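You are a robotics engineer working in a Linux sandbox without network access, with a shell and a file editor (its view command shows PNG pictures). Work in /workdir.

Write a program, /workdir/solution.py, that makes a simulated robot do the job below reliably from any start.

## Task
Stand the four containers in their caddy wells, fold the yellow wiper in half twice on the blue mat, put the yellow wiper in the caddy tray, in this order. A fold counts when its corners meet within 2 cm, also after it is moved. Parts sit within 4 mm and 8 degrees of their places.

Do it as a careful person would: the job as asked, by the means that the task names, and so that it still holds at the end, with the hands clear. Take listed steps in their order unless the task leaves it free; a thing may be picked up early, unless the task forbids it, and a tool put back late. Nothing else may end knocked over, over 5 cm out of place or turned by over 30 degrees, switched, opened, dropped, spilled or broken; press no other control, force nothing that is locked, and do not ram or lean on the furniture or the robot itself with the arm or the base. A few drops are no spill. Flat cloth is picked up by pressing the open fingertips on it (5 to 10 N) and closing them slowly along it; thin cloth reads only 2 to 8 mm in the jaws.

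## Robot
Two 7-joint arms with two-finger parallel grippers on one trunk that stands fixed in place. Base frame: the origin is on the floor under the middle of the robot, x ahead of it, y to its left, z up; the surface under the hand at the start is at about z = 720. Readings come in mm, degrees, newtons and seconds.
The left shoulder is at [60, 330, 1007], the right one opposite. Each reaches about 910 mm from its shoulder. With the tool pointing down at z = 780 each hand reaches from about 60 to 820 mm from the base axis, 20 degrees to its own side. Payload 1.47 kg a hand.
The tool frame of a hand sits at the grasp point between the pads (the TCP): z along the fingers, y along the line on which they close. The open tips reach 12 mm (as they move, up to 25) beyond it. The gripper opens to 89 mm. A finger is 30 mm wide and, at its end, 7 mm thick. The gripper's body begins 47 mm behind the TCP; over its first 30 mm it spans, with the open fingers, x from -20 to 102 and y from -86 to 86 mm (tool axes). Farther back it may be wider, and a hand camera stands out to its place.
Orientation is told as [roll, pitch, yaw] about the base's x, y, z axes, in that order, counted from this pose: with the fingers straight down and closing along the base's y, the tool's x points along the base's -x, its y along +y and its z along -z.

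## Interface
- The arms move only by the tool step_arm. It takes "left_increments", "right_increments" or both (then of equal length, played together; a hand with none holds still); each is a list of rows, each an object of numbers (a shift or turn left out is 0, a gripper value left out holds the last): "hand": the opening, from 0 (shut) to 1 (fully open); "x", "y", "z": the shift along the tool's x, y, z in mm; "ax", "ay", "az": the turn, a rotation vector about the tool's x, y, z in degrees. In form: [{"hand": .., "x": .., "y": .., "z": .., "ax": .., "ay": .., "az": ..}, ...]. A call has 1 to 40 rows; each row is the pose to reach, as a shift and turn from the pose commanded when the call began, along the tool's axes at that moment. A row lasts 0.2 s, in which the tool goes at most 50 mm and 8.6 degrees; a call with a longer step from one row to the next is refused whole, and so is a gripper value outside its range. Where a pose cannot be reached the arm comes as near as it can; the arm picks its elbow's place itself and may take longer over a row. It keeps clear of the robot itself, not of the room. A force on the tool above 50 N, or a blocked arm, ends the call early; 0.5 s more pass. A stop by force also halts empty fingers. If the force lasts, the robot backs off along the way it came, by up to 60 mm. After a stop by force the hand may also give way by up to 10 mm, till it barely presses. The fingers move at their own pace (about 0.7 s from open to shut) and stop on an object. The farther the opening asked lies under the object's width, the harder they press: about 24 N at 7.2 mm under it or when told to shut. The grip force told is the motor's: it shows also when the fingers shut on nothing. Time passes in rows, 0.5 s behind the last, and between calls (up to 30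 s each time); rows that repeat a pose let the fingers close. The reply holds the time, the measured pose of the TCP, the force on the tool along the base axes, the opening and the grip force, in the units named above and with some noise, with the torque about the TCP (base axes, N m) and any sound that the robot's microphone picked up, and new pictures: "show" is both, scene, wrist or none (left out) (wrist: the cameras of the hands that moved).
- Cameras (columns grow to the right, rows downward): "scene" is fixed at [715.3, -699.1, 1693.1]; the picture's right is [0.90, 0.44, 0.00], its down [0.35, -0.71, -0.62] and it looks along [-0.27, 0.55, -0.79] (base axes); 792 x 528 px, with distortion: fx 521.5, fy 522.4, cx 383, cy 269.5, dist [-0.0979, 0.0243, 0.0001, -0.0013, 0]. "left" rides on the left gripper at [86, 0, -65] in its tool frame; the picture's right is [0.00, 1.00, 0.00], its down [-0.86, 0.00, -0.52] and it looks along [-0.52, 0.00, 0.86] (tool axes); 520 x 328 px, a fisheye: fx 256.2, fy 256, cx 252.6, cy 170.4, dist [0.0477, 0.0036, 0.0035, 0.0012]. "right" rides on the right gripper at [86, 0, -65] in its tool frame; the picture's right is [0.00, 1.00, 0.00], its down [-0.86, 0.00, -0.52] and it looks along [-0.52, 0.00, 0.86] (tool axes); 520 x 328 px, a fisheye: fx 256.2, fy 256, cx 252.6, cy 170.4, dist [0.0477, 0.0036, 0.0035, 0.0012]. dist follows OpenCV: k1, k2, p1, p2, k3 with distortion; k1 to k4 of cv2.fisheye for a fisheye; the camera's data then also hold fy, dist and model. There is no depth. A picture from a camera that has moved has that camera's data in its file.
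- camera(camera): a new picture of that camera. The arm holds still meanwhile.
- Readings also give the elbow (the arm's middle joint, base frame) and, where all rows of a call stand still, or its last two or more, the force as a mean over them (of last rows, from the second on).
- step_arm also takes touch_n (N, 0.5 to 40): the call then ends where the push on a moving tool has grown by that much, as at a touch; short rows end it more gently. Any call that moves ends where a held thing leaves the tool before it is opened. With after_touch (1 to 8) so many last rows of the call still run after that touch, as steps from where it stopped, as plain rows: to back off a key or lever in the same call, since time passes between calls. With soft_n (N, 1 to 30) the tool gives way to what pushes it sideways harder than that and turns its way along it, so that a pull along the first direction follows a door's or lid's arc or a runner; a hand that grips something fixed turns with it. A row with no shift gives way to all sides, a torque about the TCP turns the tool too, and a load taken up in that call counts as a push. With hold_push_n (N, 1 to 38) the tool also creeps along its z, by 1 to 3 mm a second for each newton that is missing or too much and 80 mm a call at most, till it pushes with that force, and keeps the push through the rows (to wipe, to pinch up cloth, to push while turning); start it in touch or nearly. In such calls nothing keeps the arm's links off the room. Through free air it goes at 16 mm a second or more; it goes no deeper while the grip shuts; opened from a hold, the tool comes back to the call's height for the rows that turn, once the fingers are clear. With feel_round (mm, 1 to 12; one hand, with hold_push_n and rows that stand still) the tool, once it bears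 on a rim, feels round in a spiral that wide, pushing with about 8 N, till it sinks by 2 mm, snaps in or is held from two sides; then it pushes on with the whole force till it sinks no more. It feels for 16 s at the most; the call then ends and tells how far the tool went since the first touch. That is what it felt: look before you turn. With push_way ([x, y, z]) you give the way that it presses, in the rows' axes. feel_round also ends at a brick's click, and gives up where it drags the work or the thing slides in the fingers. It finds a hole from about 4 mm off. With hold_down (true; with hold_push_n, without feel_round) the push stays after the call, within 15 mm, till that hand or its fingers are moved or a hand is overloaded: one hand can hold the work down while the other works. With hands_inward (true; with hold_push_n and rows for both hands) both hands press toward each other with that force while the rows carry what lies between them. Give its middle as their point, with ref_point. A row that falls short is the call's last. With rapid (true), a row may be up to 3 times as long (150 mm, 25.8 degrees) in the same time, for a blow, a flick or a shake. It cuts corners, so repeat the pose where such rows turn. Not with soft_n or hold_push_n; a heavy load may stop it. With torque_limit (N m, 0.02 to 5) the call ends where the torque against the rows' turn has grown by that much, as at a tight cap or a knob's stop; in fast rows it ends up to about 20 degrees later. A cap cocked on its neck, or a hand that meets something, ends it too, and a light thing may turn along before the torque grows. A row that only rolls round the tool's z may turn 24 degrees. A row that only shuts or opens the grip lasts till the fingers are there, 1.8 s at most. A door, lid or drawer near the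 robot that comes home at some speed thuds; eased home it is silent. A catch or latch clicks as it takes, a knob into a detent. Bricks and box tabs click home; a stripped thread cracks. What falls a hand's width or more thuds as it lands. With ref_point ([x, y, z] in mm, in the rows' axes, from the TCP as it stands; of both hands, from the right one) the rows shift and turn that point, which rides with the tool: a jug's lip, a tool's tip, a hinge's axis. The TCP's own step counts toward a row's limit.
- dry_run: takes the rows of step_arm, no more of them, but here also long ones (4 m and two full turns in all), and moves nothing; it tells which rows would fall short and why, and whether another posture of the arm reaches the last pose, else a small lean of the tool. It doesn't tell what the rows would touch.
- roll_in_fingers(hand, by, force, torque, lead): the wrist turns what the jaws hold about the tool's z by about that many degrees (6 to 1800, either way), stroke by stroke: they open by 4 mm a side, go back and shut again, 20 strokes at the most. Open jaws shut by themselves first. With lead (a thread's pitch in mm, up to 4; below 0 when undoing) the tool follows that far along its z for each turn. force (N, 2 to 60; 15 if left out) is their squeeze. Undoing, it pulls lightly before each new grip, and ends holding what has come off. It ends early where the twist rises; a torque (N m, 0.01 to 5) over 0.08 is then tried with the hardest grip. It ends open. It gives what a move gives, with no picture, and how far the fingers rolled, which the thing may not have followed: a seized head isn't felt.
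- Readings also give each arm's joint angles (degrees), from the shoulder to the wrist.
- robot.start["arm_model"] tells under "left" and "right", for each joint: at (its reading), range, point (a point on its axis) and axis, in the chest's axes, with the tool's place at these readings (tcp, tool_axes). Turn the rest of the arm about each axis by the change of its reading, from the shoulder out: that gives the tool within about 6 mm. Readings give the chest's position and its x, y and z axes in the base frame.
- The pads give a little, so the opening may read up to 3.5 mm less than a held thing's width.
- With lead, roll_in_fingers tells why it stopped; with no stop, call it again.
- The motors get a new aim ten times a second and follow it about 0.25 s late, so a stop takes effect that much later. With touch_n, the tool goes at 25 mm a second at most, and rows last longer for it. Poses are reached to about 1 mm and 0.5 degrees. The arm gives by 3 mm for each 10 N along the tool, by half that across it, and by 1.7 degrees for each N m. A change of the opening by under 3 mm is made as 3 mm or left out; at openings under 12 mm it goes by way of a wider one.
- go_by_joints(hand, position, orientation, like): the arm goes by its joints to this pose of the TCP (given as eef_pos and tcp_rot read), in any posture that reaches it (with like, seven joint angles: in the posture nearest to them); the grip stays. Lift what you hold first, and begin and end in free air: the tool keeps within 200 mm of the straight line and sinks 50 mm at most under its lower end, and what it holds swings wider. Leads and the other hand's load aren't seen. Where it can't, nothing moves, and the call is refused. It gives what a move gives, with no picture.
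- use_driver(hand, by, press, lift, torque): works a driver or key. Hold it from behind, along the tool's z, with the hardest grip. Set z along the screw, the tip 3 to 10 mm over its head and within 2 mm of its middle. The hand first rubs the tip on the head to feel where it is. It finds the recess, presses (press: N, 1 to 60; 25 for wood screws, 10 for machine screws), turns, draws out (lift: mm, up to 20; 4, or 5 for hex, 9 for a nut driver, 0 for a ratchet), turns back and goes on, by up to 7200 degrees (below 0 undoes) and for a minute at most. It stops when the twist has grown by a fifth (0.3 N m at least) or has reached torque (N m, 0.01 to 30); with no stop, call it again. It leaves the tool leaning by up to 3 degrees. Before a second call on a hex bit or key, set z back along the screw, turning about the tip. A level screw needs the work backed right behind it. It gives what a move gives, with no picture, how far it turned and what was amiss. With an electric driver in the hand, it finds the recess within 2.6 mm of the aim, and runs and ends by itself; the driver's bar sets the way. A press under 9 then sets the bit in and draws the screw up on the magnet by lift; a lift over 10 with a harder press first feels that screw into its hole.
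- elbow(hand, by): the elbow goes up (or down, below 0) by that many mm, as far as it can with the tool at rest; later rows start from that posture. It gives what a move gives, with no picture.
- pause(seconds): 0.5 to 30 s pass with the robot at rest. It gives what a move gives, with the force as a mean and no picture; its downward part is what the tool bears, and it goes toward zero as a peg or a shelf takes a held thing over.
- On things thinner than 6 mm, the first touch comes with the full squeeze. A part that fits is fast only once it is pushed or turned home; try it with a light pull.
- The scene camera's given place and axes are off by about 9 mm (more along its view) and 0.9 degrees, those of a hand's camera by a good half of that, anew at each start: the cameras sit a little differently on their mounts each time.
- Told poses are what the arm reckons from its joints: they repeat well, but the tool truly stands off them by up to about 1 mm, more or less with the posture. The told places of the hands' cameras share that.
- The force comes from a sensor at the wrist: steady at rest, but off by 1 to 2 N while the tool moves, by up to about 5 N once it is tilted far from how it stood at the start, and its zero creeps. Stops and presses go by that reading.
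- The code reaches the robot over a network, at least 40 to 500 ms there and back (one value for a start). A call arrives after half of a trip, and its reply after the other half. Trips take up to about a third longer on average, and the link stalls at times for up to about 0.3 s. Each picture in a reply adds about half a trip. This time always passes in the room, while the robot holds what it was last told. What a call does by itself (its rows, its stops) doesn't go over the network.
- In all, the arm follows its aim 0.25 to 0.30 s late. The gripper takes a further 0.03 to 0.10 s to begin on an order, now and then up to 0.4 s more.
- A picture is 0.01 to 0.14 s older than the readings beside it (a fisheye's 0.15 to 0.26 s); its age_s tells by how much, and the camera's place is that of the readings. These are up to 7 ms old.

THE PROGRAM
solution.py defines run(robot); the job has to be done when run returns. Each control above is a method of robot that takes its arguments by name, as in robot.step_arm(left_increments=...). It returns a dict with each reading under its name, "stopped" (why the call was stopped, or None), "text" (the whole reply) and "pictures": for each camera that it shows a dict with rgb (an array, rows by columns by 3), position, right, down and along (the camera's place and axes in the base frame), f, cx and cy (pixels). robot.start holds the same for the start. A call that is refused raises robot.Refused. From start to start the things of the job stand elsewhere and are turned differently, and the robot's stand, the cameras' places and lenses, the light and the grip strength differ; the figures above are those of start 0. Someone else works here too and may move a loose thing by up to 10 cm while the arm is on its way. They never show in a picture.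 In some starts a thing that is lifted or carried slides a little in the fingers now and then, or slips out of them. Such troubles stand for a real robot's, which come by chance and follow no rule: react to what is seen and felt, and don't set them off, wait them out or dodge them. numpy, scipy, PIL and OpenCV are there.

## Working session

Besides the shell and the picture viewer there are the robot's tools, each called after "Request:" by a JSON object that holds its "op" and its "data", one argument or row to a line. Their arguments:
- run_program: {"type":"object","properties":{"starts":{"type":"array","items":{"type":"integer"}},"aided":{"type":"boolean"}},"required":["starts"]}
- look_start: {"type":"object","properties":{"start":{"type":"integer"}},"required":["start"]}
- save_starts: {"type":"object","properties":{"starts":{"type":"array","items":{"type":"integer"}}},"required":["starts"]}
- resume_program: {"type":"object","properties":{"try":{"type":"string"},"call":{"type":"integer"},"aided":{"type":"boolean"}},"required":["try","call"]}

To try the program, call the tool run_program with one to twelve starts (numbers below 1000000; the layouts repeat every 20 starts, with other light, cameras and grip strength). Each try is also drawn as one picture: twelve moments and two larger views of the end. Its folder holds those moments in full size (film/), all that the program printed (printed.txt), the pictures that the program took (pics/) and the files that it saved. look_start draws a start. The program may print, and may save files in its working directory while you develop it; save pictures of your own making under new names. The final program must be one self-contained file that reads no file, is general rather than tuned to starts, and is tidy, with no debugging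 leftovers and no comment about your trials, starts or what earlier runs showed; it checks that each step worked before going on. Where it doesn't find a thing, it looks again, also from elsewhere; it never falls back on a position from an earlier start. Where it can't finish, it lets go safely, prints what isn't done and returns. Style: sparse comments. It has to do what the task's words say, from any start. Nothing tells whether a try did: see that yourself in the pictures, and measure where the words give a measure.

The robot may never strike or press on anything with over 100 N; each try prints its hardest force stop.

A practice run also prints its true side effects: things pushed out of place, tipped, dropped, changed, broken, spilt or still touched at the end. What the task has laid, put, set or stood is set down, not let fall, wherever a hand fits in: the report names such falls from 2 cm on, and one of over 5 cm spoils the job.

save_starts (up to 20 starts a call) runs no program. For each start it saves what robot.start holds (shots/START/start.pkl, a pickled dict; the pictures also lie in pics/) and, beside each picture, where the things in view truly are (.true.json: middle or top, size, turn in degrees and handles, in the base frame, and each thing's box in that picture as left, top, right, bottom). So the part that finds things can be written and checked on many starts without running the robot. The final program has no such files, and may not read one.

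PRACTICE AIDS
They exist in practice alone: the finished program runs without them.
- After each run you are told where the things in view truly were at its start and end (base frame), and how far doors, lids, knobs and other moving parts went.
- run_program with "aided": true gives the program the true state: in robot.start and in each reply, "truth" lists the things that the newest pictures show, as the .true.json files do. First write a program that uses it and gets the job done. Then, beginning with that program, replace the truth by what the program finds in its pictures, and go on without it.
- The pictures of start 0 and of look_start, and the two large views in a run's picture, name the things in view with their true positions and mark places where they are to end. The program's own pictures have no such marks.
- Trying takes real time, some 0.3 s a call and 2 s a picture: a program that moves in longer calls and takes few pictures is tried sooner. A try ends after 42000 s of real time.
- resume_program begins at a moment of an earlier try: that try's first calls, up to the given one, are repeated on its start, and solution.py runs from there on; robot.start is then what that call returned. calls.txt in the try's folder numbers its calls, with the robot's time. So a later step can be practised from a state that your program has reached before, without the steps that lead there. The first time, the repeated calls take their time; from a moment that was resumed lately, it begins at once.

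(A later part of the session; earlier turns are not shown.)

```bash
cd /workdir && sed -n 1,300p src/p3_bench.py
```

```text
# ---------------------------------------------------------------- the bench

TRAVEL_Z = 900.0
CONTAINER_TRIES = 16
# The levels at which a container's foot may be carried.
OVER_MAT, OVER_WELLS = MAT_Z + np.array([18, 62, 160]), WELL_TOP + np.array([34, 142])


def hand_boxes(opening, load=None):
    """The hand and its load as boxes in the tool frame (lower and upper corners, y mirrored)."""
    gap = opening / 2
    boxes = [[(-15, gap, -12), (15, gap + 12, 25)], [(-17, gap, -47), (17, gap + 34, -12)],
             [(-20, 0, -150), (20, 86, -47)], [(20, 0, -110), (102, 35, -47)], [(-55, 0, -260), (50, 50, -58)]]
    if load:
        boxes.append([(-0.85 * load.radius, 0, -20), (0.85 * load.radius, load.radius, load.grasp)])
    return np.array(boxes, float)


def container_points(container, foot, axis=UP):
    """Points all over a container."""
    side = unit(np.cross(axis, [0.0, 1.0, 0.0] if axis is UP else UP))
    ring = heading(np.arange(0, 360, 36)).T @ np.array([side, np.cross(axis, side)])
    rings = [(h, container.radius) for h in np.linspace(10, container.body, 5)]
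    rings += [(container.height, 2.0), container.lid[:2]]
    return np.concatenate([foot + h * axis + r * ring for h, r in rings])


class Bench:
    """What is known of the work place, and the looks that tell it."""

    def __init__(self, robot):
        self.robot = robot
        self.arms = Arms(robot)
        self.mounts = {h: np.zeros(6) for h in HANDS}
        self.gains = {h: np.ones(3) for h in HANDS}
        self.middle = self.ends = None
        self.caddy = None
        self.standing = {}
        self.lying = {}
        self.seated = set()
        self.heap = np.zeros((0, 2))

    def look(self, hand):
        reply = self.robot.camera(camera=hand)
        keep(hand, reply, self.mounts[hand])  #D
        return View(reply["pictures"][hand], self.mounts[hand], self.gains[hand])

    def look_from(self, poses, rise=True):
        if rise:
            self.arms.rise(poses, TRAVEL_Z)
        self.arms.move(poses, rest=2, opening=JAW_SPAN, speed=240)
        return {hand: self.look(hand) for hand in poses}

    def well(self, container):
        return self.caddy[:2] + turned(container.well, self.caddy[2])

    def survey(self, shift):
        """Calibrate the hand cameras and find the mat, the caddy and the things on the mat."""
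        self.arms.park(HANDS)
        middle = 470 + shift
        for _ in range(2):
            over = middle
            first = self.look_from({h: view_pose([over + 50, 320 * SIDE[h]], 380, 180) for h in HANDS})
            self.gains = {h: white_balance(View(v.picture, self.mounts[h], 1.0)) for h, v in first.items()}
            first = {h: View(v.picture, self.mounts[h], self.gains[h]) for h, v in first.items()}
            middle = find_mat(first.values())
            if abs(middle - over) < 55:
                break
        caddy, share = find_caddy(first["right"], [middle - 40, -320], (120, 220), 2.8)
        if share < 0.45:
            raise Trouble("the caddy was not found")
        views = {h: [first[h]] for h in HANDS}
        for yaw in (90, 270):
            side = heading(yaw)
            seen = self.look_from({"left": view_pose([middle - 20, 300] - 40 * side, 340, yaw),
                                   "right": view_pose(caddy[:2] + [70, 0] - 25 * side, 260, yaw, 15)})
            for hand in HANDS:
                views[hand].append(seen[hand])
        self.mounts, self.middle, self.caddy = calibrate(views, middle, caddy)
        note("survey", {h: g.round(2).tolist() for h, g in self.gains.items()}, self.mounts, self.middle, self.caddy)  #D
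        self.note_containers(views["left"] + views["right"][:1], CONTAINERS, [self.middle, 250], (215, 450))
        self.note_mat([views["left"][0], views["right"][0]])

    def check_caddy(self, view):
        """Follow the caddy if it has been moved; tells whether it shows."""
        caddy, share = near = fit_caddy(view, self.caddy)
        note("  caddy", caddy - self.caddy, share)  #D
        if share < 0.25:
            caddy, share = find_caddy(view, self.caddy[:2], 130)
        if share >= 0.3 and norm(caddy[:2] - self.caddy[:2]) + 2.5 * abs(caddy[2] - self.caddy[2]) > 2:
            self.caddy = caddy
        return share >= 0.3 or near[1] > 0.11

    def look_at_caddy(self, spot=(0, 10), yaw=270):
        view = self.look_from({"right": view_pose(self.caddy[:2] + turned(spot, self.caddy[2]), 370, yaw, 15)})["right"]
        self.check_caddy(view)
        return view

    def note_containers(self, views, containers, centre, half, least=0.6):
        found = []
        for container in containers:
            spot, fit = find_upright(views, container, centre, half)
            note("  see", container.name, spot, round(fit, 2), off(container, spot))  #D
            if fit > least:
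                self.standing[container] = spot
                self.lying.pop(container, None)
                found.append(container)
        return found

    def note_lying(self, views, container, centre):
        middle, angle, fit = find_lying(views, container, centre, 120)
        note("  lying?", container.name, middle, angle, round(fit, 2), off(container, middle))  #D
        if fit > 0.72:
            self.lying[container] = middle, angle
        return fit > 0.72

    def note_mat(self, views):
        """Where the mat ends, and where the wiper covers it."""
        grid = plane_grid([self.middle, 0], (204, 900), 12.0)
        blue = np.any([v.sample(blueness(v), lift(grid, MAT_Z)) > 0.12 for v in views], 0)
        self.ends = np.percentile(grid[0, blue.mean(0) >= blue.mean(), 1], [0, 100])
        covered = sum(v.sample(colour_maps(v)["yellow"], lift(grid, MAT_Z + 15)) for v in views) > 0.6
        self.heap = grid[ndimage.binary_opening(covered, np.ones((2, 2))) & self.on_mat(grid, 0)]

    def obstacles(self, but=None):
        """Points on everything that stands on the mat."""
        found = [lift(self.heap, MAT_Z + 53), caddy_rims(self.caddy)[0]]
        found += [container_points(c, lift(spot, MAT_Z)) for c, spot in self.standing.items() if c is not but]
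        found += [container_points(c, lift(self.well(c), CADDY_FLOOR)) for c in self.seated if c is not but]
        found += [container_points(c, *resting(c, middle, angle, z=self.ground(middle)))
                  for c, (middle, angle) in self.lying.items() if c is not but]
        return np.concatenate(found)

    def in_tray(self, spot, margin=0.0):
        return np.all(np.abs(turned(spot - self.caddy[:2], -self.caddy[2])) < TRAY_HALF - margin, -1)

    def ground(self, spot):
        in_well = any(norm(spot - self.well(c)) < 12 for c in CONTAINERS)
        return CADDY_FLOOR if in_well or self.in_tray(spot) else MAT_Z

    def clearance(self, poses, opening, obstacles, load=None):
        """The gap that the hand keeps at each pose; a gap along the tool counts threefold."""
        poses = np.array(poses, float)
        axes = Rotation.from_euler("xyz", poses[:, :2:-1], degrees=True).as_matrix() * [-1, 1, -1]
        near = obstacles[norm(obstacles[:, None, :2] - poses[::4, :2]).min(1) < 260]
        local = (near - poses[:, None, :3]) @ axes
        local[..., 1] = np.abs(local[..., 1])
        least = np.full(len(poses), 100.0)
        for low, high in hand_boxes(opening, load):
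            least = np.minimum(least, norm((local - np.clip(local, low, high)) * [1, 1, 3]).min(1, initial=100))
            corners = np.array(list(itertools.product((low[0], high[0]), (-high[1], high[1]), (low[2], high[2]))))
            corners = corners @ axes.transpose(0, 2, 1) + poses[:, None, :3]
            least = np.minimum(least, (self.far_limit(corners[..., 2]) - corners[..., 0]).min(1))
        return least

    def far_limit(self, z):
        """What stands behind the mat leans away from it."""
        return self.middle + MAT_DEPTH / 2 + 8 + 0.33 * (z - MAT_Z)

    def on_mat(self, spot, margin):
        return np.all(np.abs(spot - [self.middle, self.ends.mean()]) + margin < [MAT_DEPTH / 2, np.ptp(self.ends) / 2 - 20], -1)


class Containers:
    """Stands the containers in their wells; what only the left hand reaches is first set down for the right."""

    def __init__(self, bench):
        self.bench, self.arms = bench, bench.arms
        self.gripped, self.slid = None, 0
        self.tries = dict.fromkeys(CONTAINERS, 0)
        self.lost = {c for c in CONTAINERS if c not in bench.standing}
        self.raised_at = {h: np.zeros((0, 2)) for h in HANDS}

    @staticmethod
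    def opening(container):
        return min(2 * container.radius + 24, JAW_SPAN)

    def best_grasp(self, hand, container, spot, prefer):
        """The pose and clearance of the best grasp at a spot, or None where the hand does not reach."""
        poses = [Pose(*spot, MAT_Z + container.grasp, yaw) for yaw in np.arange(0, 360, 10.0)]
        poses = [p for p in poses if reachable(hand, p, turn=140) and reachable(hand, p._replace(z=TRAVEL_Z))]
        if not poses:
            return None
        gaps = self.bench.clearance(poses, self.opening(container), self.bench.obstacles(container))
        best = np.argmax(np.minimum(gaps, 22) - 0.02 * np.abs(wrap(np.array([p.yaw for p in poses]) - prefer)))
        return poses[best], gaps[best]

    def choose_hand(self, container):
        """The right hand where it has a good grasp, else the hand with the better one."""
        spot = self.bench.standing[container]
        grasps = {h: self.best_grasp(h, container, spot, 270 if h == "right" else 180) for h in HANDS}
        options = [(min(g[1], 10) + (h == "right"), h) for h, g in grasps.items() if g]
        return max(options, default=(-100, "left"))

    def urgency(self, container):
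        """Those that can be grasped come first, and of them the ones that stand in the way of the others."""
        bench, ease = self.bench, 5.5
        if container in bench.standing:
            ease = min(self.choose_hand(container)[0], 6) - bench.standing[container][1] / 2000
        elif container in bench.lying and norm(bench.lying[container][0] - bench.caddy[:2]) < 280:
            ease = 6.5
        return ease - self.tries[container] // 2

    def view_of(self, spot, yaw):
        """A view from beside a spot, by a hand that gets there."""
        spot = np.minimum(spot, [self.bench.middle + 150, np.inf])
        options = [(h, view_pose(spot - 80 * heading(a), 330, a)) for a in (yaw, 180, 240, 120) for h in HANDS]
        hand, pose = max(options, key=lambda o: min(reach_margin(*o), 30, 150 - abs(wrist_turn(*o))) + 5 * (o[1].yaw == yaw)
                         + SIDE[o[0]] * spot[1] / 1000)
        self.arms.park([OTHER[hand]])
        return self.bench.look_from({hand: within_reach(hand, pose)})[hand]

    def search(self, container):
        """Look for a container from more and more places, and from nearer by at whatever resembles it."""
        bench = self.bench
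        last = bench.standing.pop(container, bench.lying.pop(container, [(0, 300)])[0])
        yaws, least = np.roll([180, 250, 110], self.tries[container] // 2), 0.73 if self.tries[container] % 4 < 3 else 0.6
        for yaw, y in itertools.product(yaws, sorted((300, 60, -300, 500, -150), key=lambda y: abs(y - last[1]))):
            view = self.view_of(np.array([bench.middle - 40, y]), yaw)
            if self.is_seated(view, container):
                bench.seated.add(container)
                return
            spot, fit = max(find_upright([view], container, [bench.middle + 30, y], (250, 400)),
                            find_lying([view], container, [bench.middle + 30, y], (240, 330))[::2], key=lambda f: f[1])
            if fit > 0.5:
                views = [view, self.view_of(spot, 235 if yaw == 180 else 180)]
                if bench.note_lying(views, container, spot) or bench.note_containers(views, [container], spot, 130, least):
                    return
        raise Trouble(f"the {container.name} was not found")

    def is_seated(self, view, container):
        well = self.bench.well(container)
        spot, fit = find_upright([view], container._replace(bands=container.bands[1:]), well, 12, CADDY_FLOOR)
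        note("  seated?", container.name, spot - well, round(fit, 2))  #D
        return fit > 0.6 and norm(spot - well) < 9

    def aim(self, hand, container):
        """Bring the open hand over the container, looking again on the way; gives the grasp."""
        bench, arms = self.bench, self.arms
        arms.park([OTHER[hand]])
        arms.rise([hand], TRAVEL_Z)
        for _ in range(4):
            known = bench.standing[container]
            prefer = (270 if hand == "right" else 180) + (0, -60, 40, -110)[self.tries[container] % 4]
            plan = self.best_grasp(hand, container, known, prefer)
            if not plan:
                break
            grasp = plan[0]
            arms.rise([hand], TRAVEL_Z)
            arms.go({hand: grasp._replace(z=TRAVEL_Z)}, opening=JAW_SPAN, rest=2, speed=240)
            view = bench.look(hand)
            for other, spot in list(bench.standing.items()):
                if other is not container and norm(spot - known) < 220:
                    bench.note_containers([view], [other], spot, 110, least=0.85)
            spot, fit = find_upright([view], container, known, 120, bench.ground(known))
            note("  over", container.name, spot, round(fit, 2), off(container, spot))  #D
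            if fit < (0.35 if norm(spot - known) < 8 else 0.6):
                break
            bench.standing[container] = spot
            if norm(spot - known) > 12:
                continue
            grasp = grasp._replace(x=spot[0], y=spot[1])
            gap = bench.clearance([grasp], self.opening(container), bench.obstacles(container))[0]
            if gap < min(4, plan[1] - 3):
                continue
            arms.go({hand: grasp._replace(z=MAT_Z + container.height + 30)}, opening=self.opening(container), rest=2)
            near = bench.look(hand)
            spot, fit = find_upright([near], container, grasp[:2], 16, bench.ground(known))
            note("  near", container.name, spot, round(fit, 2), off(container, spot), "yaw", grasp.yaw, "gap", gap)  #D
            if norm(spot - grasp[:2]) < (8 if fit > 0.6 else 4) and fit > 0.35:
                bench.standing[container] = spot
                return grasp._replace(x=spot[0], y=spot[1])
        raise Trouble(f"the {container.name} is not where it was seen")

    def holds(self, hand, container):
        return abs(self.arms.width(hand) - 2 * container.radius + 2) < 4.5

    def bands(self, hand, container):
        """The colours down the near side of the held container, 1 mm apart."""
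        position, axes = self.arms.frame(hand)
        ring = container.radius * heading(np.arange(-30, 31, 10)).T
        depths = np.arange(container.height) + container.grasp - container.height
        view = self.bench.look(hand)
        return np.log(view.sample(view.rgb, position + np.array([lift(ring, d) for d in depths]) @ axes.T).mean(1) + 15)

    def sag(self, hand, container):
        """How far the container has slid down in the fingers since they took it."""
        now, count = self.bands(hand, container), container.height - 50
        changes = [now[shift:shift + count] - self.gripped[:count] for shift in range(46)]
        sag = np.argmin([np.abs(change - change.mean(0)).mean() for change in changes])
        note("  sag", sag)  #D
        return sag

    def pick(self, hand, container):
        grasp = self.aim(hand, container)
        self.arms.go({hand: grasp._replace(z=self.arms.pose(hand).z)})
        if self.arms.move({hand: grasp}, speed=25, touch_n=5):
            raise Trouble(f"the hand met something over the {container.name}")
```

```bash
cd /workdir && sed -n 300,580p src/p3_bench.py
```

```text
            raise Trouble(f"the hand met something over the {container.name}")
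        self.arms.grip([hand], 2 * container.radius - 9)
        note("  grip", hand, self.arms.width(hand), self.arms.read(hand, "gripper_force"), self.arms.read(hand, "force"))  #D
        if not self.holds(hand, container):
            raise Trouble(f"the {container.name} is not in the fingers")
        self.gripped, self.slid = self.bands(hand, container), 0

    def route(self, hand, container, goal, heights):
        """The lowest and shortest clear way to a pose over the goal, as poses to pass."""
        start, obstacles = self.arms.pose(hand), self.bench.obstacles(container)
        load = container._replace(grasp=container.grasp + self.slid)
        yaws = np.array([start.yaw, wound(hand, goal).yaw])
        ends = np.array([start[:2], goal[:2]])
        vias = plane_grid([self.bench.middle, ends[:, 1].mean()], (180, 300), 30.0).reshape(-1, 2)
        vias = np.vstack([ends.mean(0), vias[np.argsort(norm(vias - ends[0]) + norm(vias - ends[1]))[:120]]])
        for levels in sorted(itertools.combinations_with_replacement(heights + load.grasp, 2), key=max):
            first, last = (Pose(*p, z, yaw) for p, z, yaw in zip(ends, levels, yaws))
            if not (reachable(hand, first, 4) and reachable(hand, last, 4)):
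                continue
            tight = self.bench.clearance([first, last], 2 * container.radius, obstacles, load).min()
            for via, turn in itertools.product(vias, (0.5, 1, 0)):
                corners = first, Pose(*via, last.z, first.yaw + turn * (last.yaw - first.yaw)), last
                poses = np.vstack([np.linspace(a, b, 16) for a, b in zip(corners, corners[1:])])
                if reachable(hand, corners[1], 4) and self.bench.clearance(
                        poses, 2 * container.radius, obstacles, load).min() > np.clip(tight - 2, 3, 14):
                    return corners
        raise Trouble(f"there is no clear way for the {container.name}")

    def carry(self, hand, container, goal, heights):
        way = self.route(hand, container, goal, heights)
        note("  route", np.round(way).tolist())  #D
        for pose, speed in zip(way, (80, 160, 160)):
            self.arms.go({hand: pose}, speed=speed)
            self.bench.standing[container] = np.array(pose[:2])
            if not self.holds(hand, container) or pose is way[0] and self.sag(hand, container) > self.slid + 12:
                raise Trouble(f"the {container.name} slipped")
        self.slid = self.sag(hand, container)

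    def free_spot(self, hand, container):
        """A clear place on the mat, near the hand, where the right hand can take the container."""
        bench, here = self.bench, np.array(self.arms.pose(hand)[:2])
        obstacles = bench.obstacles(container)
        spots = plane_grid([bench.middle - 30, 0], (135, 330), 15.0).reshape(-1, 2)
        room = norm(spots[:, None] - obstacles[:, :2]).min(1) - container.radius
        room[bench.in_tray(spots)] = 0
        cost = norm(spots - here) + 0.5 * spots[:, 1] + 8 * np.maximum(70 - room, 0)
        for k in np.argsort(cost):
            taken = self.best_grasp("right", container, spots[k], 270) if room[k] > 20 else None
            if taken and taken[1] > 15 and reach_margin("right", taken[0]._replace(z=TRAVEL_Z)) > 30:
                put = self.best_grasp(hand, container, spots[k], self.arms.pose(hand).yaw)
                if put and put[1] > 15:
                    return put[0]
        raise Trouble("there is no free place on the mat")

    def let_go(self, hand, container):
        self.arms.grip([hand], self.opening(container) - 8)
        self.arms.rise([hand], TRAVEL_Z, speed=150)

    def set_down(self, hand, container, heights):
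        goal = self.free_spot(hand, container)
        self.carry(hand, container, goal, heights)
        if self.arms.pose(hand).z > goal.z + self.slid + 50:
            self.arms.move({hand: goal._replace(z=goal.z + self.slid + 45)}, speed=100)
        self.arms.feel_down(hand, goal.z - 8, 3)
        note("  set", bool(self.arms.state["stopped"]), self.arms.pose(hand).z - goal.z, self.arms.read(hand, "force"))  #D
        self.let_go(hand, container)

    def seat_pose(self, container):
        bench = self.bench
        poses = [Pose(*bench.well(container), CADDY_FLOOR + container.grasp, bench.caddy[2] + yaw) for yaw in (270, 90)]
        gaps = bench.clearance(poses, self.opening(container) - 8, bench.obstacles(container))
        return poses[int(gaps[0] < min(gaps[1], 8))]

    def insert(self, container):
        """Lower the held container into its well; tells whether it went down to the floor."""
        arms = self.arms
        for _ in range(3):
            caddy, seat = self.bench.caddy, self.seat_pose(container)
            self.carry("right", container, seat, OVER_WELLS)
            if self.slid > 4:
                return False
            arms.go({"right": seat._replace(z=seat.z + 55)}, speed=100, rest=2)
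            if not self.bench.check_caddy(self.bench.look("right")):
                return False
            if self.bench.caddy is caddy:
                break
        arms.feel_down("right", seat.z + 36, 3, 25)
        arms.move({"right": seat._replace(z=arms.pose("right").z)})
        arms.move({"right": seat._replace(z=seat.z - 5)}, speed=14, touch_n=4)
        note("  down", bool(arms.state["stopped"]), np.array(arms.pose("right")) - seat, arms.read("right", "force"))  #D
        for radius in (4, 8, None):
            if not self.holds("right", container):
                raise Trouble(f"the {container.name} slipped")
            short = arms.pose("right").z - seat.z
            if short < 14 or short - self.sag("right", container) < 14:
                return True
            if radius:
                arms.send({"right": [{"z": 0.0}] * 2}, hold_push_n=8, feel_round=radius)
                note("  feel", np.array(arms.pose("right")) - seat, arms.state["text"][-300:])  #D
        return False

    def raising(self, container, middle, angle):
        """Poses that take a lying container with a slanted hand, turn it upright and set it down."""
        ground = self.bench.ground(middle)
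        length = min(0.57 * container.height, 62) + 31 - container.radius
        take = Pose(*(middle + heading(angle) * (length - container.height / 2)), ground + 31, angle, 45)
        high = take._replace(z=ground + length + 30)
        return [take, high, high._replace(pitch=0), high._replace(pitch=-45), take._replace(z=ground + length, pitch=-45)]

    def raisers(self, container, middle, angle):
        """The hands that can stand a container up from this place, and have not tried that twice before."""
        bench, poses = self.bench, self.raising(container, middle, angle)
        hands = [h for h in HANDS if np.sum(norm(self.raised_at[h] - middle) < 40) < 2
                 and all(reachable(h, p, 30, 125) for p in poses + [poses[0]._replace(z=TRAVEL_Z)])]
        has_room = (hands and not bench.in_tray(middle, -60) and bench.on_mat(np.array(poses[0][:2]), 40)
                    and min(wrist(p)[0] for p in poses) > 200
                    and bench.clearance(poses, JAW_SPAN, bench.obstacles(container)).min() > 15)
        return sorted(hands, key=lambda h: -min(reach_margin(h, p) for p in poses)) if has_room else []

    def lying_grasps(self, container):
        """The hands and poses that take a lying container from above and the gaps that they keep, the best first."""
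        bench = self.bench
        middle, angle = bench.lying[container]
        spots = middle + np.outer([0, -20, min(20, container.body - container.height / 2 - 15)], heading(angle))
        options = [(h, within_reach(h, Pose(*spot, bench.ground(middle) + 28, angle + turn), 178))
                   for h in HANDS for spot in spots for turn in (0, 180)]
        options = [(h, p._replace(z=p.z + 0.4 * norm(p[4:]))) for h, p in options if reachable(h, p, 0) and norm(p[4:]) < 17]
        if not options or middle[0] > bench.far_limit(MAT_Z) + 30:
            raise Trouble(f"the {container.name} lies out of reach")
        gaps = bench.clearance([p for _, p in options], self.opening(container), bench.obstacles(container))
        ease = [0.02 * reach_margin(h, p) - abs(p.roll) - 0.3 * abs(p.pitch) - 0.15 * norm(p[:2] - middle) for h, p in options]
        return [(*options[k], gaps[k]) for k in np.argsort(-np.minimum(gaps, 15) - ease)]

    def look_at_lying(self, container):
        """Look at a lying container from over it till two looks agree."""
        bench, views = self.bench, []
        for _ in range(3):
            (middle, angle), (hand, grasp, _) = bench.lying[container], self.lying_grasps(container)[0]
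            over = within_reach(hand, grasp._replace(x=min(grasp.x, bench.middle + 170), z=TRAVEL_Z))
            self.arms.park([OTHER[hand]])
            views.append(bench.look_from({hand: over})[hand])
            if not bench.note_lying(views[-2:], container, middle):
                break
            seen, heads = bench.lying[container]
            if norm(seen - middle) < 18 and abs(wrap(heads - angle)) < 15:
                return
        raise Trouble(f"the {container.name} does not lie where it was seen")

    def clear_round(self, container):
        """Take those containers out of their wells again that keep the hand from a lying one."""
        bench = self.bench
        distances = {c: norm(bench.well(c) - bench.lying[container][0]) for c in bench.seated}
        for other in sorted(distances, key=distances.get):
            note("  clear?", other.name, distances[other], self.lying_grasps(container)[0][2])  #D
            if distances[other] < 125 and self.lying_grasps(container)[0][2] < 2:
                bench.seated.remove(other)
                bench.standing[other] = bench.well(other)
                self.pick("right", other)
                self.set_down("right", other, OVER_WELLS)

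    def take_lying(self, hand, container, grasp):
        self.arms.go({hand: within_reach(hand, grasp._replace(z=TRAVEL_Z))}, opening=self.opening(container))
        self.arms.go({hand: grasp._replace(z=grasp.z + 70)}, speed=120)
        self.arms.feel_down(hand, grasp.z, 5, 25)
        self.arms.grip([hand], 2 * container.radius - 9)
        if not self.holds(hand, container):
            raise Trouble(f"the {container.name} is not in the fingers")

    def lay_for_raising(self, container):
        """Move a lying container to where a slanted hand has room for it."""
        bench, grasps = self.bench, self.lying_grasps(container)
        middle, angle = bench.lying[container]
        spots = plane_grid([bench.middle, 0], (150, 510), 20.0).reshape(-1, 2)
        room = norm(spots[:, None] - bench.obstacles(container)[:, :2]).min(1)
        cost = norm(spots - middle) + 12 * np.maximum(95 - room, 0) + 2 * np.abs(spots[:, 0] - bench.middle)
        spots = [spots[k] for k in np.argsort(cost) if room[k] > 60]
        for (hand, grasp, _), spot, heads in itertools.product(grasps, spots, (90, 270, 135, 225, 180)):
            goal = Pose(*(spot + turned(grasp[:2] - middle, heads - angle)), grasp.z + MAT_Z - bench.ground(middle),
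                        grasp.yaw + heads - angle, *grasp[4:])
            if (reachable(hand, goal) and reachable(hand, goal._replace(z=TRAVEL_Z)) and self.raisers(container, spot, heads)
                    and bench.clearance([goal], JAW_SPAN, bench.obstacles(container))[0] > 15):
                break
        else:
            raise Trouble(f"there is no room to stand the {container.name} up")
        self.take_lying(hand, container, grasp)
        for pose in (self.arms.pose(hand)._replace(z=TRAVEL_Z), goal._replace(z=TRAVEL_Z), goal._replace(z=goal.z + 25)):
            self.arms.go({hand: within_reach(hand, pose, 170)}, speed=130)
        self.arms.feel_down(hand, goal.z - 3, 3)
        self.let_go(hand, container)
        bench.lying[container] = spot, heads

    def stand_up(self, container):
        bench, arms = self.bench, self.arms
        self.clear_round(container)
        for _ in range(3):
            self.look_at_lying(container)
            if hands := self.raisers(container, *bench.lying[container]):
                break
            self.lay_for_raising(container)
        else:
            raise Trouble(f"the {container.name} cannot be stood up")
        hand = hands[0]
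        self.raised_at[hand] = np.vstack([self.raised_at[hand], bench.lying[container][0]])
        take, *turn, put = self.raising(container, *bench.lying[container])
        arms.park([OTHER[hand]])
        self.take_lying(hand, container, take)
        for pose in turn:
            arms.go({hand: pose}, speed=80)
        arms.feel_down(hand, put.z - 10, 3)
        arms.grip([hand], self.opening(container))
        arms.move({hand: Pose(*(put[:2] - 60 * heading(put.yaw)), put.z + 60, *put[3:])}, speed=80)
        arms.park([hand])
        del bench.lying[container]
        bench.standing[container] = put[:2] + (31 - container.radius) * heading(put.yaw)

    def stand(self, container):
        bench = self.bench
        if self.choose_hand(container)[1] == "left":
            self.pick("left", container)
            self.set_down("left", container, OVER_MAT)
        self.pick("right", container)
        if self.insert(container):
            self.let_go("right", container)
            bench.standing.pop(container)
            bench.seated.add(container)
        else:
            note("TROUBLE not inserted", container.name)  #D
            self.set_down("right", container, OVER_WELLS)
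            bench.look_at_caddy()

    def confirm(self):
        """Look at the wells, from a second side too where a container does not show."""
        bench = self.bench
        doubtful = set(bench.seated)
        for spot, yaw in (((0, 10), 270), ((20, -40), 90), ((190, 0), 180)):
            view = bench.look_at_caddy(spot, yaw)
            doubtful = {c for c in doubtful if not self.is_seated(view, c)}
            if not doubtful:
                break
        bench.seated -= doubtful

    def empty_hands(self):
        """Set down what a hand still holds, where it is, and come clear."""
        arms = self.arms
        for hand in HANDS:
            if arms.width(hand) > 15 and arms.read(hand, "gripper_force") > 5:
                arms.feel_down(hand, MAT_Z + 28, 3, 25)
            arms.grip([hand], min(arms.width(hand) + 18, JAW_SPAN))
        arms.rise(HANDS, TRAVEL_Z, speed=100)

    def run(self):
        bench, tries = self.bench, self.tries
        while True:
            left = [c for c in CONTAINERS if c not in bench.seated and tries[c] < CONTAINER_TRIES]
            if not left:
                self.confirm()
                self.lost = {c for c in CONTAINERS if c not in bench.seated and tries[c] < CONTAINER_TRIES}
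                if not self.lost:
                    return
                continue
            container = left[0]
            try:
                for container in [c for c in left if c in self.lost]:
                    self.search(container)
                    self.lost.remove(container)
                container = max(left, key=self.urgency)
                note("STAND", container.name, self.arms.state["t"])  #D
                if container in bench.lying:
                    self.stand_up(container)
                if container in bench.standing:
                    self.stand(container)
                tries[container] += 1
            except Trouble as trouble:
                note("TROUBLE", str(trouble)[:90], np.array(self.arms.pose("left")), np.array(self.arms.pose("right")), self.arms.state["t"])  #D
                tries[container] += 1
                self.lost.update(left if tries[container] % 3 == 0 else [container])
                self.empty_hands()
```

```bash
cd /workdir && sed -n 1,330p src/p4_cloth.py
```

```text
# ---------------------------------------------------------------- the wiper

NARROW_OPENING, PINCH_OPENING, WIDE_OPENING = 38.0, 44.0, 80.0
HANG_HEIGHT, BUNDLE_RADIUS, DIAGONAL = 312.0, 56.0, 325.0
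# Near a corner's tip the fingers gather all the layers that lie there, a narrow pinch farther in only the top one.
TIP_DEPTH, TOP_LAYER_DEPTH = 18.0, 44.0
SPREAD_ROUNDS, FOLD_TRIES = 24, 14
# What the jaws read on a ridge that is surely one layer, on any clean ridge of one layer, and on one of two layers.
TOP_LAYER, ONE_LAYER, TWO_LAYERS = (1.8, 3.05), (1.7, 3.8), (3.3, 8.6)

# The fingertips of both hands, on a line that runs from the right to the left one. `left` and `right` are the yaws
# counted from that line, so that 0 and 180 have the cameras face each other; `lean` tips the fingers across the line
# and `splay` toward each other.
Pair = namedtuple("Pair", "x y line gap height left right lean splay", defaults=(0.0, 0.0))

# A place to take the wiper: `out` points away from the cloth, `belief` is how likely it is one of its own corners.
Hold = namedtuple("Hold", "tip out depth belief")


def pair_poses(pair):
    poses = {}
    for hand in HANDS:
        out = SIDE[hand] * heading(pair.line)
        upright = over_mat(pair[:2] + pair.gap / 2 * out, pair.height, pair.line + getattr(pair, hand))
        poses[hand] = tilted(upright, pair.lean * heading(pair.line - 90) - pair.splay * out)
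    return poses


def pair_of(left, right):
    middle, across = (fingertips(left) + fingertips(right)) / 2, (fingertips(left) - fingertips(right))[:2]
    line = wrap(bearing(across) - 90) + 90
    return Pair(*middle[:2], line, norm(across), middle[2] - MAT_Z, left.yaw - line, right.yaw - line)


def shifted(pair, ahead, **changes):
    """The pair, moved across its line."""
    x, y = np.array(pair[:2]) + ahead * heading(pair.line - 90)
    return pair._replace(x=x, y=y, **changes)


def splay_for(gap):
    return 0.3 * max(236 - gap, 0)


def hands_apart(poses):
    """Whether two upright hands, each taken as four discs, keep clear of each other and of the other arm."""
    for hand, other in itertools.permutations(HANDS):
        arm = np.linspace(SHOULDER[other][:2], poses[other][:2], 20)
        if norm(arm - poses[hand][:2]).min() < 0.6 * (arm_span(other, poses[other]) - 350):
            return False
    centres, radii = np.array([(0, 0), (-68, 0), (0, 62), (0, -62)]), np.array([60, 44, 30, 30])
    left, right = (pose[:2] + turned(centres, pose.yaw) for pose in poses.values())
    return (norm(left[:, None] - right) > radii[:, None] + radii).all()


class Wiper:
    """Looks at the wiper and handles it with one hand or both."""

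    def __init__(self, bench):
        self.bench, self.arms = bench, bench.arms
        self.spot = bench.heap.mean(0) if len(bench.heap) else np.array([bench.middle, 0.0])
        self.near_edge = bench.middle - MAT_DEPTH / 2
        bench.heap = np.zeros((0, 2))

    @property
    def lane(self):
        """The y at which the open wiper lies clear of the caddy."""
        return max(0.0, self.bench.obstacles()[:, 1].max() + 224)

    def look(self, hands=HANDS):
        """The wiper's outline, from over its middle."""
        elsewhere = [np.array([self.bench.middle - 30, y]) for y in (-250, 300, 30)]
        for attempt in range(7):
            options = [(h, view_pose(self.spot, 400 + 10 * attempt, yaw)) for h in hands for yaw in (180, 150, 210)]
            hand, pose = max(options, key=lambda o: min(reach_margin(*o), 40) - 0.1 * abs(o[1].yaw - 180) - SIDE[o[0]])
            self.make_room([OTHER[hand]], self.spot[1])
            view = self.bench.look_from({hand: within_reach(hand, pose)})[hand]
            try:
                outline = Outline(view, self.spot, self.near_edge, self.bench.ground(self.spot) + 2)
            except Trouble:
                if not elsewhere:
                    raise
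                self.spot = elsewhere.pop()
                continue
            shift, self.spot = norm(outline.middle - self.spot), outline.middle
            show(outline)  #D
            if shift < 90 and (outline.shown(outline.points, 3).all() or attempt > 2):
                return outline
        raise Trouble("the wiper cannot be seen whole")

    def make_room(self, hands, y):
        """Take these hands well to their own sides of y."""
        aside = {h: self.arms.pose(h)._replace(x=400, y=y + 350 * SIDE[h], z=980, pitch=0, roll=0) for h in hands
                 if SIDE[h] * (self.arms.pose(h).y - y) < 330}
        self.arms.rise(aside, TRAVEL_Z)
        if aside:
            self.arms.move({h: p._replace(yaw=azimuth(h, p) + 180 + np.clip(wrist_turn(h, p), -110, 110))
                            for h, p in aside.items()}, speed=240)

    def held(self, hand):
        return 0.7 < self.arms.width(hand) < 16

    def can_touch(self, hand, pose, opening=PINCH_OPENING):
        bench = self.bench
        return (reachable(hand, pose, 8, 150) and pose.x > self.near_edge + 8
                and bench.clearance([pose], opening, bench.obstacles())[0] > 4)

    def can_take(self, pair):
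        return all(self.can_touch(h, pose) for h, pose in pair_poses(pair).items())

    def reach_down(self, poses, opening, travel=TRAVEL_Z):
        """Bring the fingertips to poses just over the wiper, from above."""
        arms = self.arms
        over = {h: p._replace(z=travel) for h, p in poses.items()}
        if len(poses) == 2:
            pair = pair_of(*over.values())
            over = pair_poses(pair._replace(gap=max(pair.gap, 250)))
        arms.rise(poses, travel)
        arms.raise_elbows()
        arms.go({h: within_reach(h, p) for h, p in over.items()}, opening=opening, speed=240)
        arms.raise_elbows()
        arms.go({h: p._replace(z=p.z + 45) for h, p in poses.items()})
        arms.go(poses, speed=90)

    def press(self, hands, push):
        """Close the fingers slowly, pressing them down with this force."""
        arms, options = self.arms, {"hold_push_n": push} if push else {}
        for _ in range(3):
            start = max(arms.width(h) for h in hands)
            ramp = np.r_[[start] * 4, np.arange(start - 7, 13, -7), 0]
            if not arms.send({h: [{"hand": min(float(w) / JAW_SPAN, 1.0)} for w in ramp] for h in hands}, **options):
                break
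        if min(arms.read(h, "gripper_force") for h in hands) < 12:
            arms.grip(hands, 0)
        note("  press", {h: (arms.width(h), float(arms.pose(h).z)) for h in hands})  #D

    def pinch(self, poses, opening=PINCH_OPENING, push=8):
        self.reach_down(poses, opening)
        self.press(poses, push)
        if not all(self.held(h) for h in poses):
            raise Trouble("the fingers gathered no cloth")

    def reads(self, hands, widths):
        return all(widths[0] < self.arms.width(h) < widths[1] for h in hands)

    def unpinch(self, hands, opening=PINCH_OPENING):
        """Open the fingers while pressing them down, which draws the ridge flat again."""
        ramp = np.r_[np.arange(14, opening, 7), opening + 5, opening + 5] / JAW_SPAN
        self.arms.send({h: [{"hand": min(float(w), 1.0)} for w in ramp] for h in hands}, hold_push_n=7)
        for z in (765, 790):
            self.arms.rise(hands, z)

    def draw(self, hand, poses, speed=80.0):
        """Move one hand through these poses, holding the wiper."""
        for pose in poses:
            self.arms.go({hand: within_reach(hand, pose)}, speed=speed)
            if not self.held(hand):
                raise Trouble("the wiper slipped out")

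    def pair(self):
        return pair_of(*(self.arms.pose(h) for h in HANDS))

    def sweep(self, pairs, speed=110.0, hands=HANDS):
        """Move the hands through these places, holding the wiper."""
        tracks = {h: [] for h in hands}
        for a, b in zip(np.array(pairs), np.array(pairs[1:])):
            way = Pair(*(b - a))
            turn = max(abs(way.line + way.left), abs(way.line + way.right), abs(way.line)) + norm(way[-2:])
            steps = int(np.ceil(max(norm([way.x, way.y, way.gap, way.height]) / (0.2 * speed), turn / 6, 1)))
            for share in np.linspace(0, 1, steps + 1)[1:]:
                for hand in hands:
                    tracks[hand].append(within_reach(hand, pair_poses(Pair(*(a + (b - a) * share)))[hand]))
        self.spot = np.array(pairs[-1][:2])
        if self.arms.play(tracks) or not all(self.held(h) for h in hands):
            raise Trouble("the wiper slipped out")
        if any(norm(self.arms.read(h, "eef_pos") - tracks[h][-1][:3]) > 14 for h in hands):
            raise Trouble("the hands fell short")

    def over_the_edge(self, hang, low):
        """The way down in front of the bench and back over its edge, which wipes out hems and pleats."""
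        back = hang._replace(x=self.near_edge - 45, line=90, lean=-22)
        return [back, back._replace(height=low), shifted(back, 150, height=min(low, 70))]

    def release(self, hands, opening=22.0):
        self.arms.grip(hands, opening)
        self.arms.rise(hands, TRAVEL_Z)

    def let_go(self):
        """Draw whatever is still held down onto the mat and open the hands."""
        arms = self.arms
        holding = [h for h in HANDS if self.held(h) and arms.pose(h).z > 790]
        free = [h for h in HANDS if h not in holding]
        if free:
            self.release(free, PINCH_OPENING)
        if holding:
            poses = {h: arms.pose(h) for h in holding}
            middle = np.mean([fingertips(p) for p in poses.values()], 0)
            shift = np.array([min(self.bench.middle, 560), self.lane + 60]) - middle[:2]
            shift = shift * min(1, (middle[2] - MAT_Z) / max(norm(shift), 1))
            self.make_room(free, middle[1] + shift[1] / 2)
            arms.move({h: within_reach(h, Pose(*(p[:2] + shift), 765, *p[3:])) for h, p in poses.items()}, speed=110)
            self.spot = middle[:2] + shift / 2
            self.release(holding, PINCH_OPENING)
        arms.park(HANDS)


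class Spreading:
    """Lays the wiper out hand over hand.

    Hung from one corner and any other place and then drawn onto the mat, it trails a neighbouring corner.
    The hand at the first corner keeps its hold while the other one takes that second corner.
    """

    def __init__(self, wiper):
        self.wiper, self.arms, self.bench = wiper, wiper.arms, wiper.bench
        self.chance = np.random.default_rng(0)
        self.holding = {}
        self.passes = self.span = 0
        self.crumpled, self.flapped = True, False

    @staticmethod
    def holds(outline, depth):
        """The tips of the outline, and places along it that are no corner."""
        points = outline.points
        found = [Hold(c.tip, bearing(-c.legs.sum(0)), depth if c.quality > 0.5 else TIP_DEPTH,
                      c.quality + 0.4 * (c.tip[0] < points[:, 0].min() + 25)) for c in outline.corners()]
        normals = bearing((np.roll(points, -20, 0) - np.roll(points, 20, 0)).T) - 90
        return found + [Hold(p, out, 24, 0.0) for p, out in zip(points[::30], normals[::30])
                        if outline.at(outline.depth, [p - 24 * heading(out)])[0] > 17]

    def grips(self, hand, hold):
        """The poses in which this hand can take a hold, with its camera over the cloth."""
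        spot = hold.tip - hold.depth * heading(hold.out)
        poses = (wound(hand, over_mat(spot, 8, hold.out + turn)) for turn in (0, 20, -20, 40, -40))
        return (pose for pose in poses if self.wiper.can_touch(hand, pose) and self.has_room(hand, pose))

    def has_room(self, hand, pose):
        if not self.holding:
            return True
        held = self.arms.pose(OTHER[hand])
        span = np.subtract(pose[:2], held[:2])
        return norm(span) > 145 and SIDE[hand] * span[1] > 0 and hands_apart({hand: pose, OTHER[hand]: held})

    def first_holds(self, outline, known):
        """Hands and holds: those known to be good, then the sides of a crumpled wiper or the tips of any other."""
        def worth(hold):
            return (-np.sign(hold.belief) if self.crumpled else min(hold.belief, 0.9)) + 0.1 * self.chance.normal()

        holds = sorted(self.holds(outline, TOP_LAYER_DEPTH), key=worth, reverse=True)
        return [(hand, hold) for hold in known + holds for hand in HANDS]

    def next_holds(self, outline, anchor):
        """The free hand and its holds, first the one that is most likely the corner next to the held one."""
        held = self.arms.pose(anchor)[:2]

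        def worth(hold):
            distance = norm(hold.tip - held)
            return hold.belief - max(distance - 340, 0) / 80 - max(250 - distance, 0) / 300 + 0.04 * self.chance.normal()

        holds = self.holds(outline, TOP_LAYER_DEPTH if self.span > DIAGONAL else TIP_DEPTH)
        return [(OTHER[anchor], hold) for hold in sorted(holds, key=worth, reverse=True)]

    def gather(self, hand, hold):
        """Pinch a single layer: wider where the fingers get too little, narrower and farther in where they get too much."""
        wiper, arms, pose = self.wiper, self.arms, next(self.grips(hand, hold))
        depth, opening = hold.depth, PINCH_OPENING if hold.depth < TOP_LAYER_DEPTH else NARROW_OPENING
        for attempt in range(4):
            spot = Pose(*(hold.tip - depth * heading(hold.out)), *pose[2:])
            if not attempt:
                wiper.reach_down({hand: spot}, opening, 840 if self.holding else TRAVEL_Z)
            elif wiper.can_touch(hand, spot) and self.has_room(hand, spot):
                arms.move({hand: arms.pose(hand)._replace(z=spot.z)})
                wiper.unpinch([hand])
                arms.go({hand: spot._replace(z=785)}, opening=opening)
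                arms.go({hand: spot}, speed=90)
            else:
                break
            wiper.press([hand], 7)
            arms.move({hand: spot._replace(z=spot.z + 22)}, speed=60)
            note("  lifted", depth, arms.width(hand), opening)  #D
            if wiper.reads([hand], TOP_LAYER) or self.crumpled and wiper.held(hand):
                break
            if arms.width(hand) < np.mean(TOP_LAYER):
                depth, opening = depth + 3, opening + 6
            else:
                depth, opening = max(depth + 11, TOP_LAYER_DEPTH), min(opening - 2, NARROW_OPENING)
        if not wiper.held(hand):
            raise Trouble("the fingers gathered no cloth")
        return wiper.reads([hand], TOP_LAYER)

    def take(self, options):
        """Take the first of these holds that is within reach."""
        hand, hold = next(((h, hold) for h, hold in options if any(self.grips(h, hold))), (None, None))
        if hand is None:
            raise Trouble("the wiper cannot be taken where it lies")
        note("  HOLD", hand, hold.tip, hold.out, float(hold.belief), "depth", hold.depth, "true", nearest_true(hold.tip))  #D
        if not self.holding:
            self.arms.park([OTHER[hand]])
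        belief = (hold.belief + 0.1) * (1 if self.gather(hand, hold) else 0.25)
        self.holding = {hand: belief, **{h: 0.3 * earlier for h, earlier in self.holding.items()}}
        self.crumpled = False

    def stretch(self, pair):
        """Draw the hands apart till the cloth between them is taut."""
        def pull():
            return (self.arms.read("right", "force") - self.arms.read("left", "force"))[:2] @ heading(pair.line) / 2
        slack = pull()
        while pull() - slack < 0.9 and pair.gap < 385:
            wider = pair._replace(gap=pair.gap + (6 if 245 < pair.gap < 285 else 10))
            self.wiper.sweep([pair, wider], 60)
            pair = wider
        note("  stretch", pair.gap, pull(), slack)  #D
        return pair._replace(gap=pair.gap - 7)

    def hang(self):
        """Lift the wiper so that it hangs free, and taut where both hands hold it."""
        wiper = self.wiper
        hang = Pair(wiper.near_edge / 2 + 280, wiper.lane + 80, 90, 260, HANG_HEIGHT, 0, 180)
        newest = next(iter(self.holding))
        if len(self.holding) == 1:
            self.arms.park([OTHER[newest]])
            wiper.draw(newest, [self.arms.pose(newest)._replace(z=MAT_Z + 400), pair_poses(hang)[newest]], 150)
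            return hang
        take = wiper.pair()
        gap, inward = take.gap - 15, getattr(hang, newest)
        high = take._replace(x=np.clip(take.x, 400, 560), height=190, gap=gap, splay=splay_for(gap))
        if self.flapped:
            hang = hang._replace(left=185, right=0)
```

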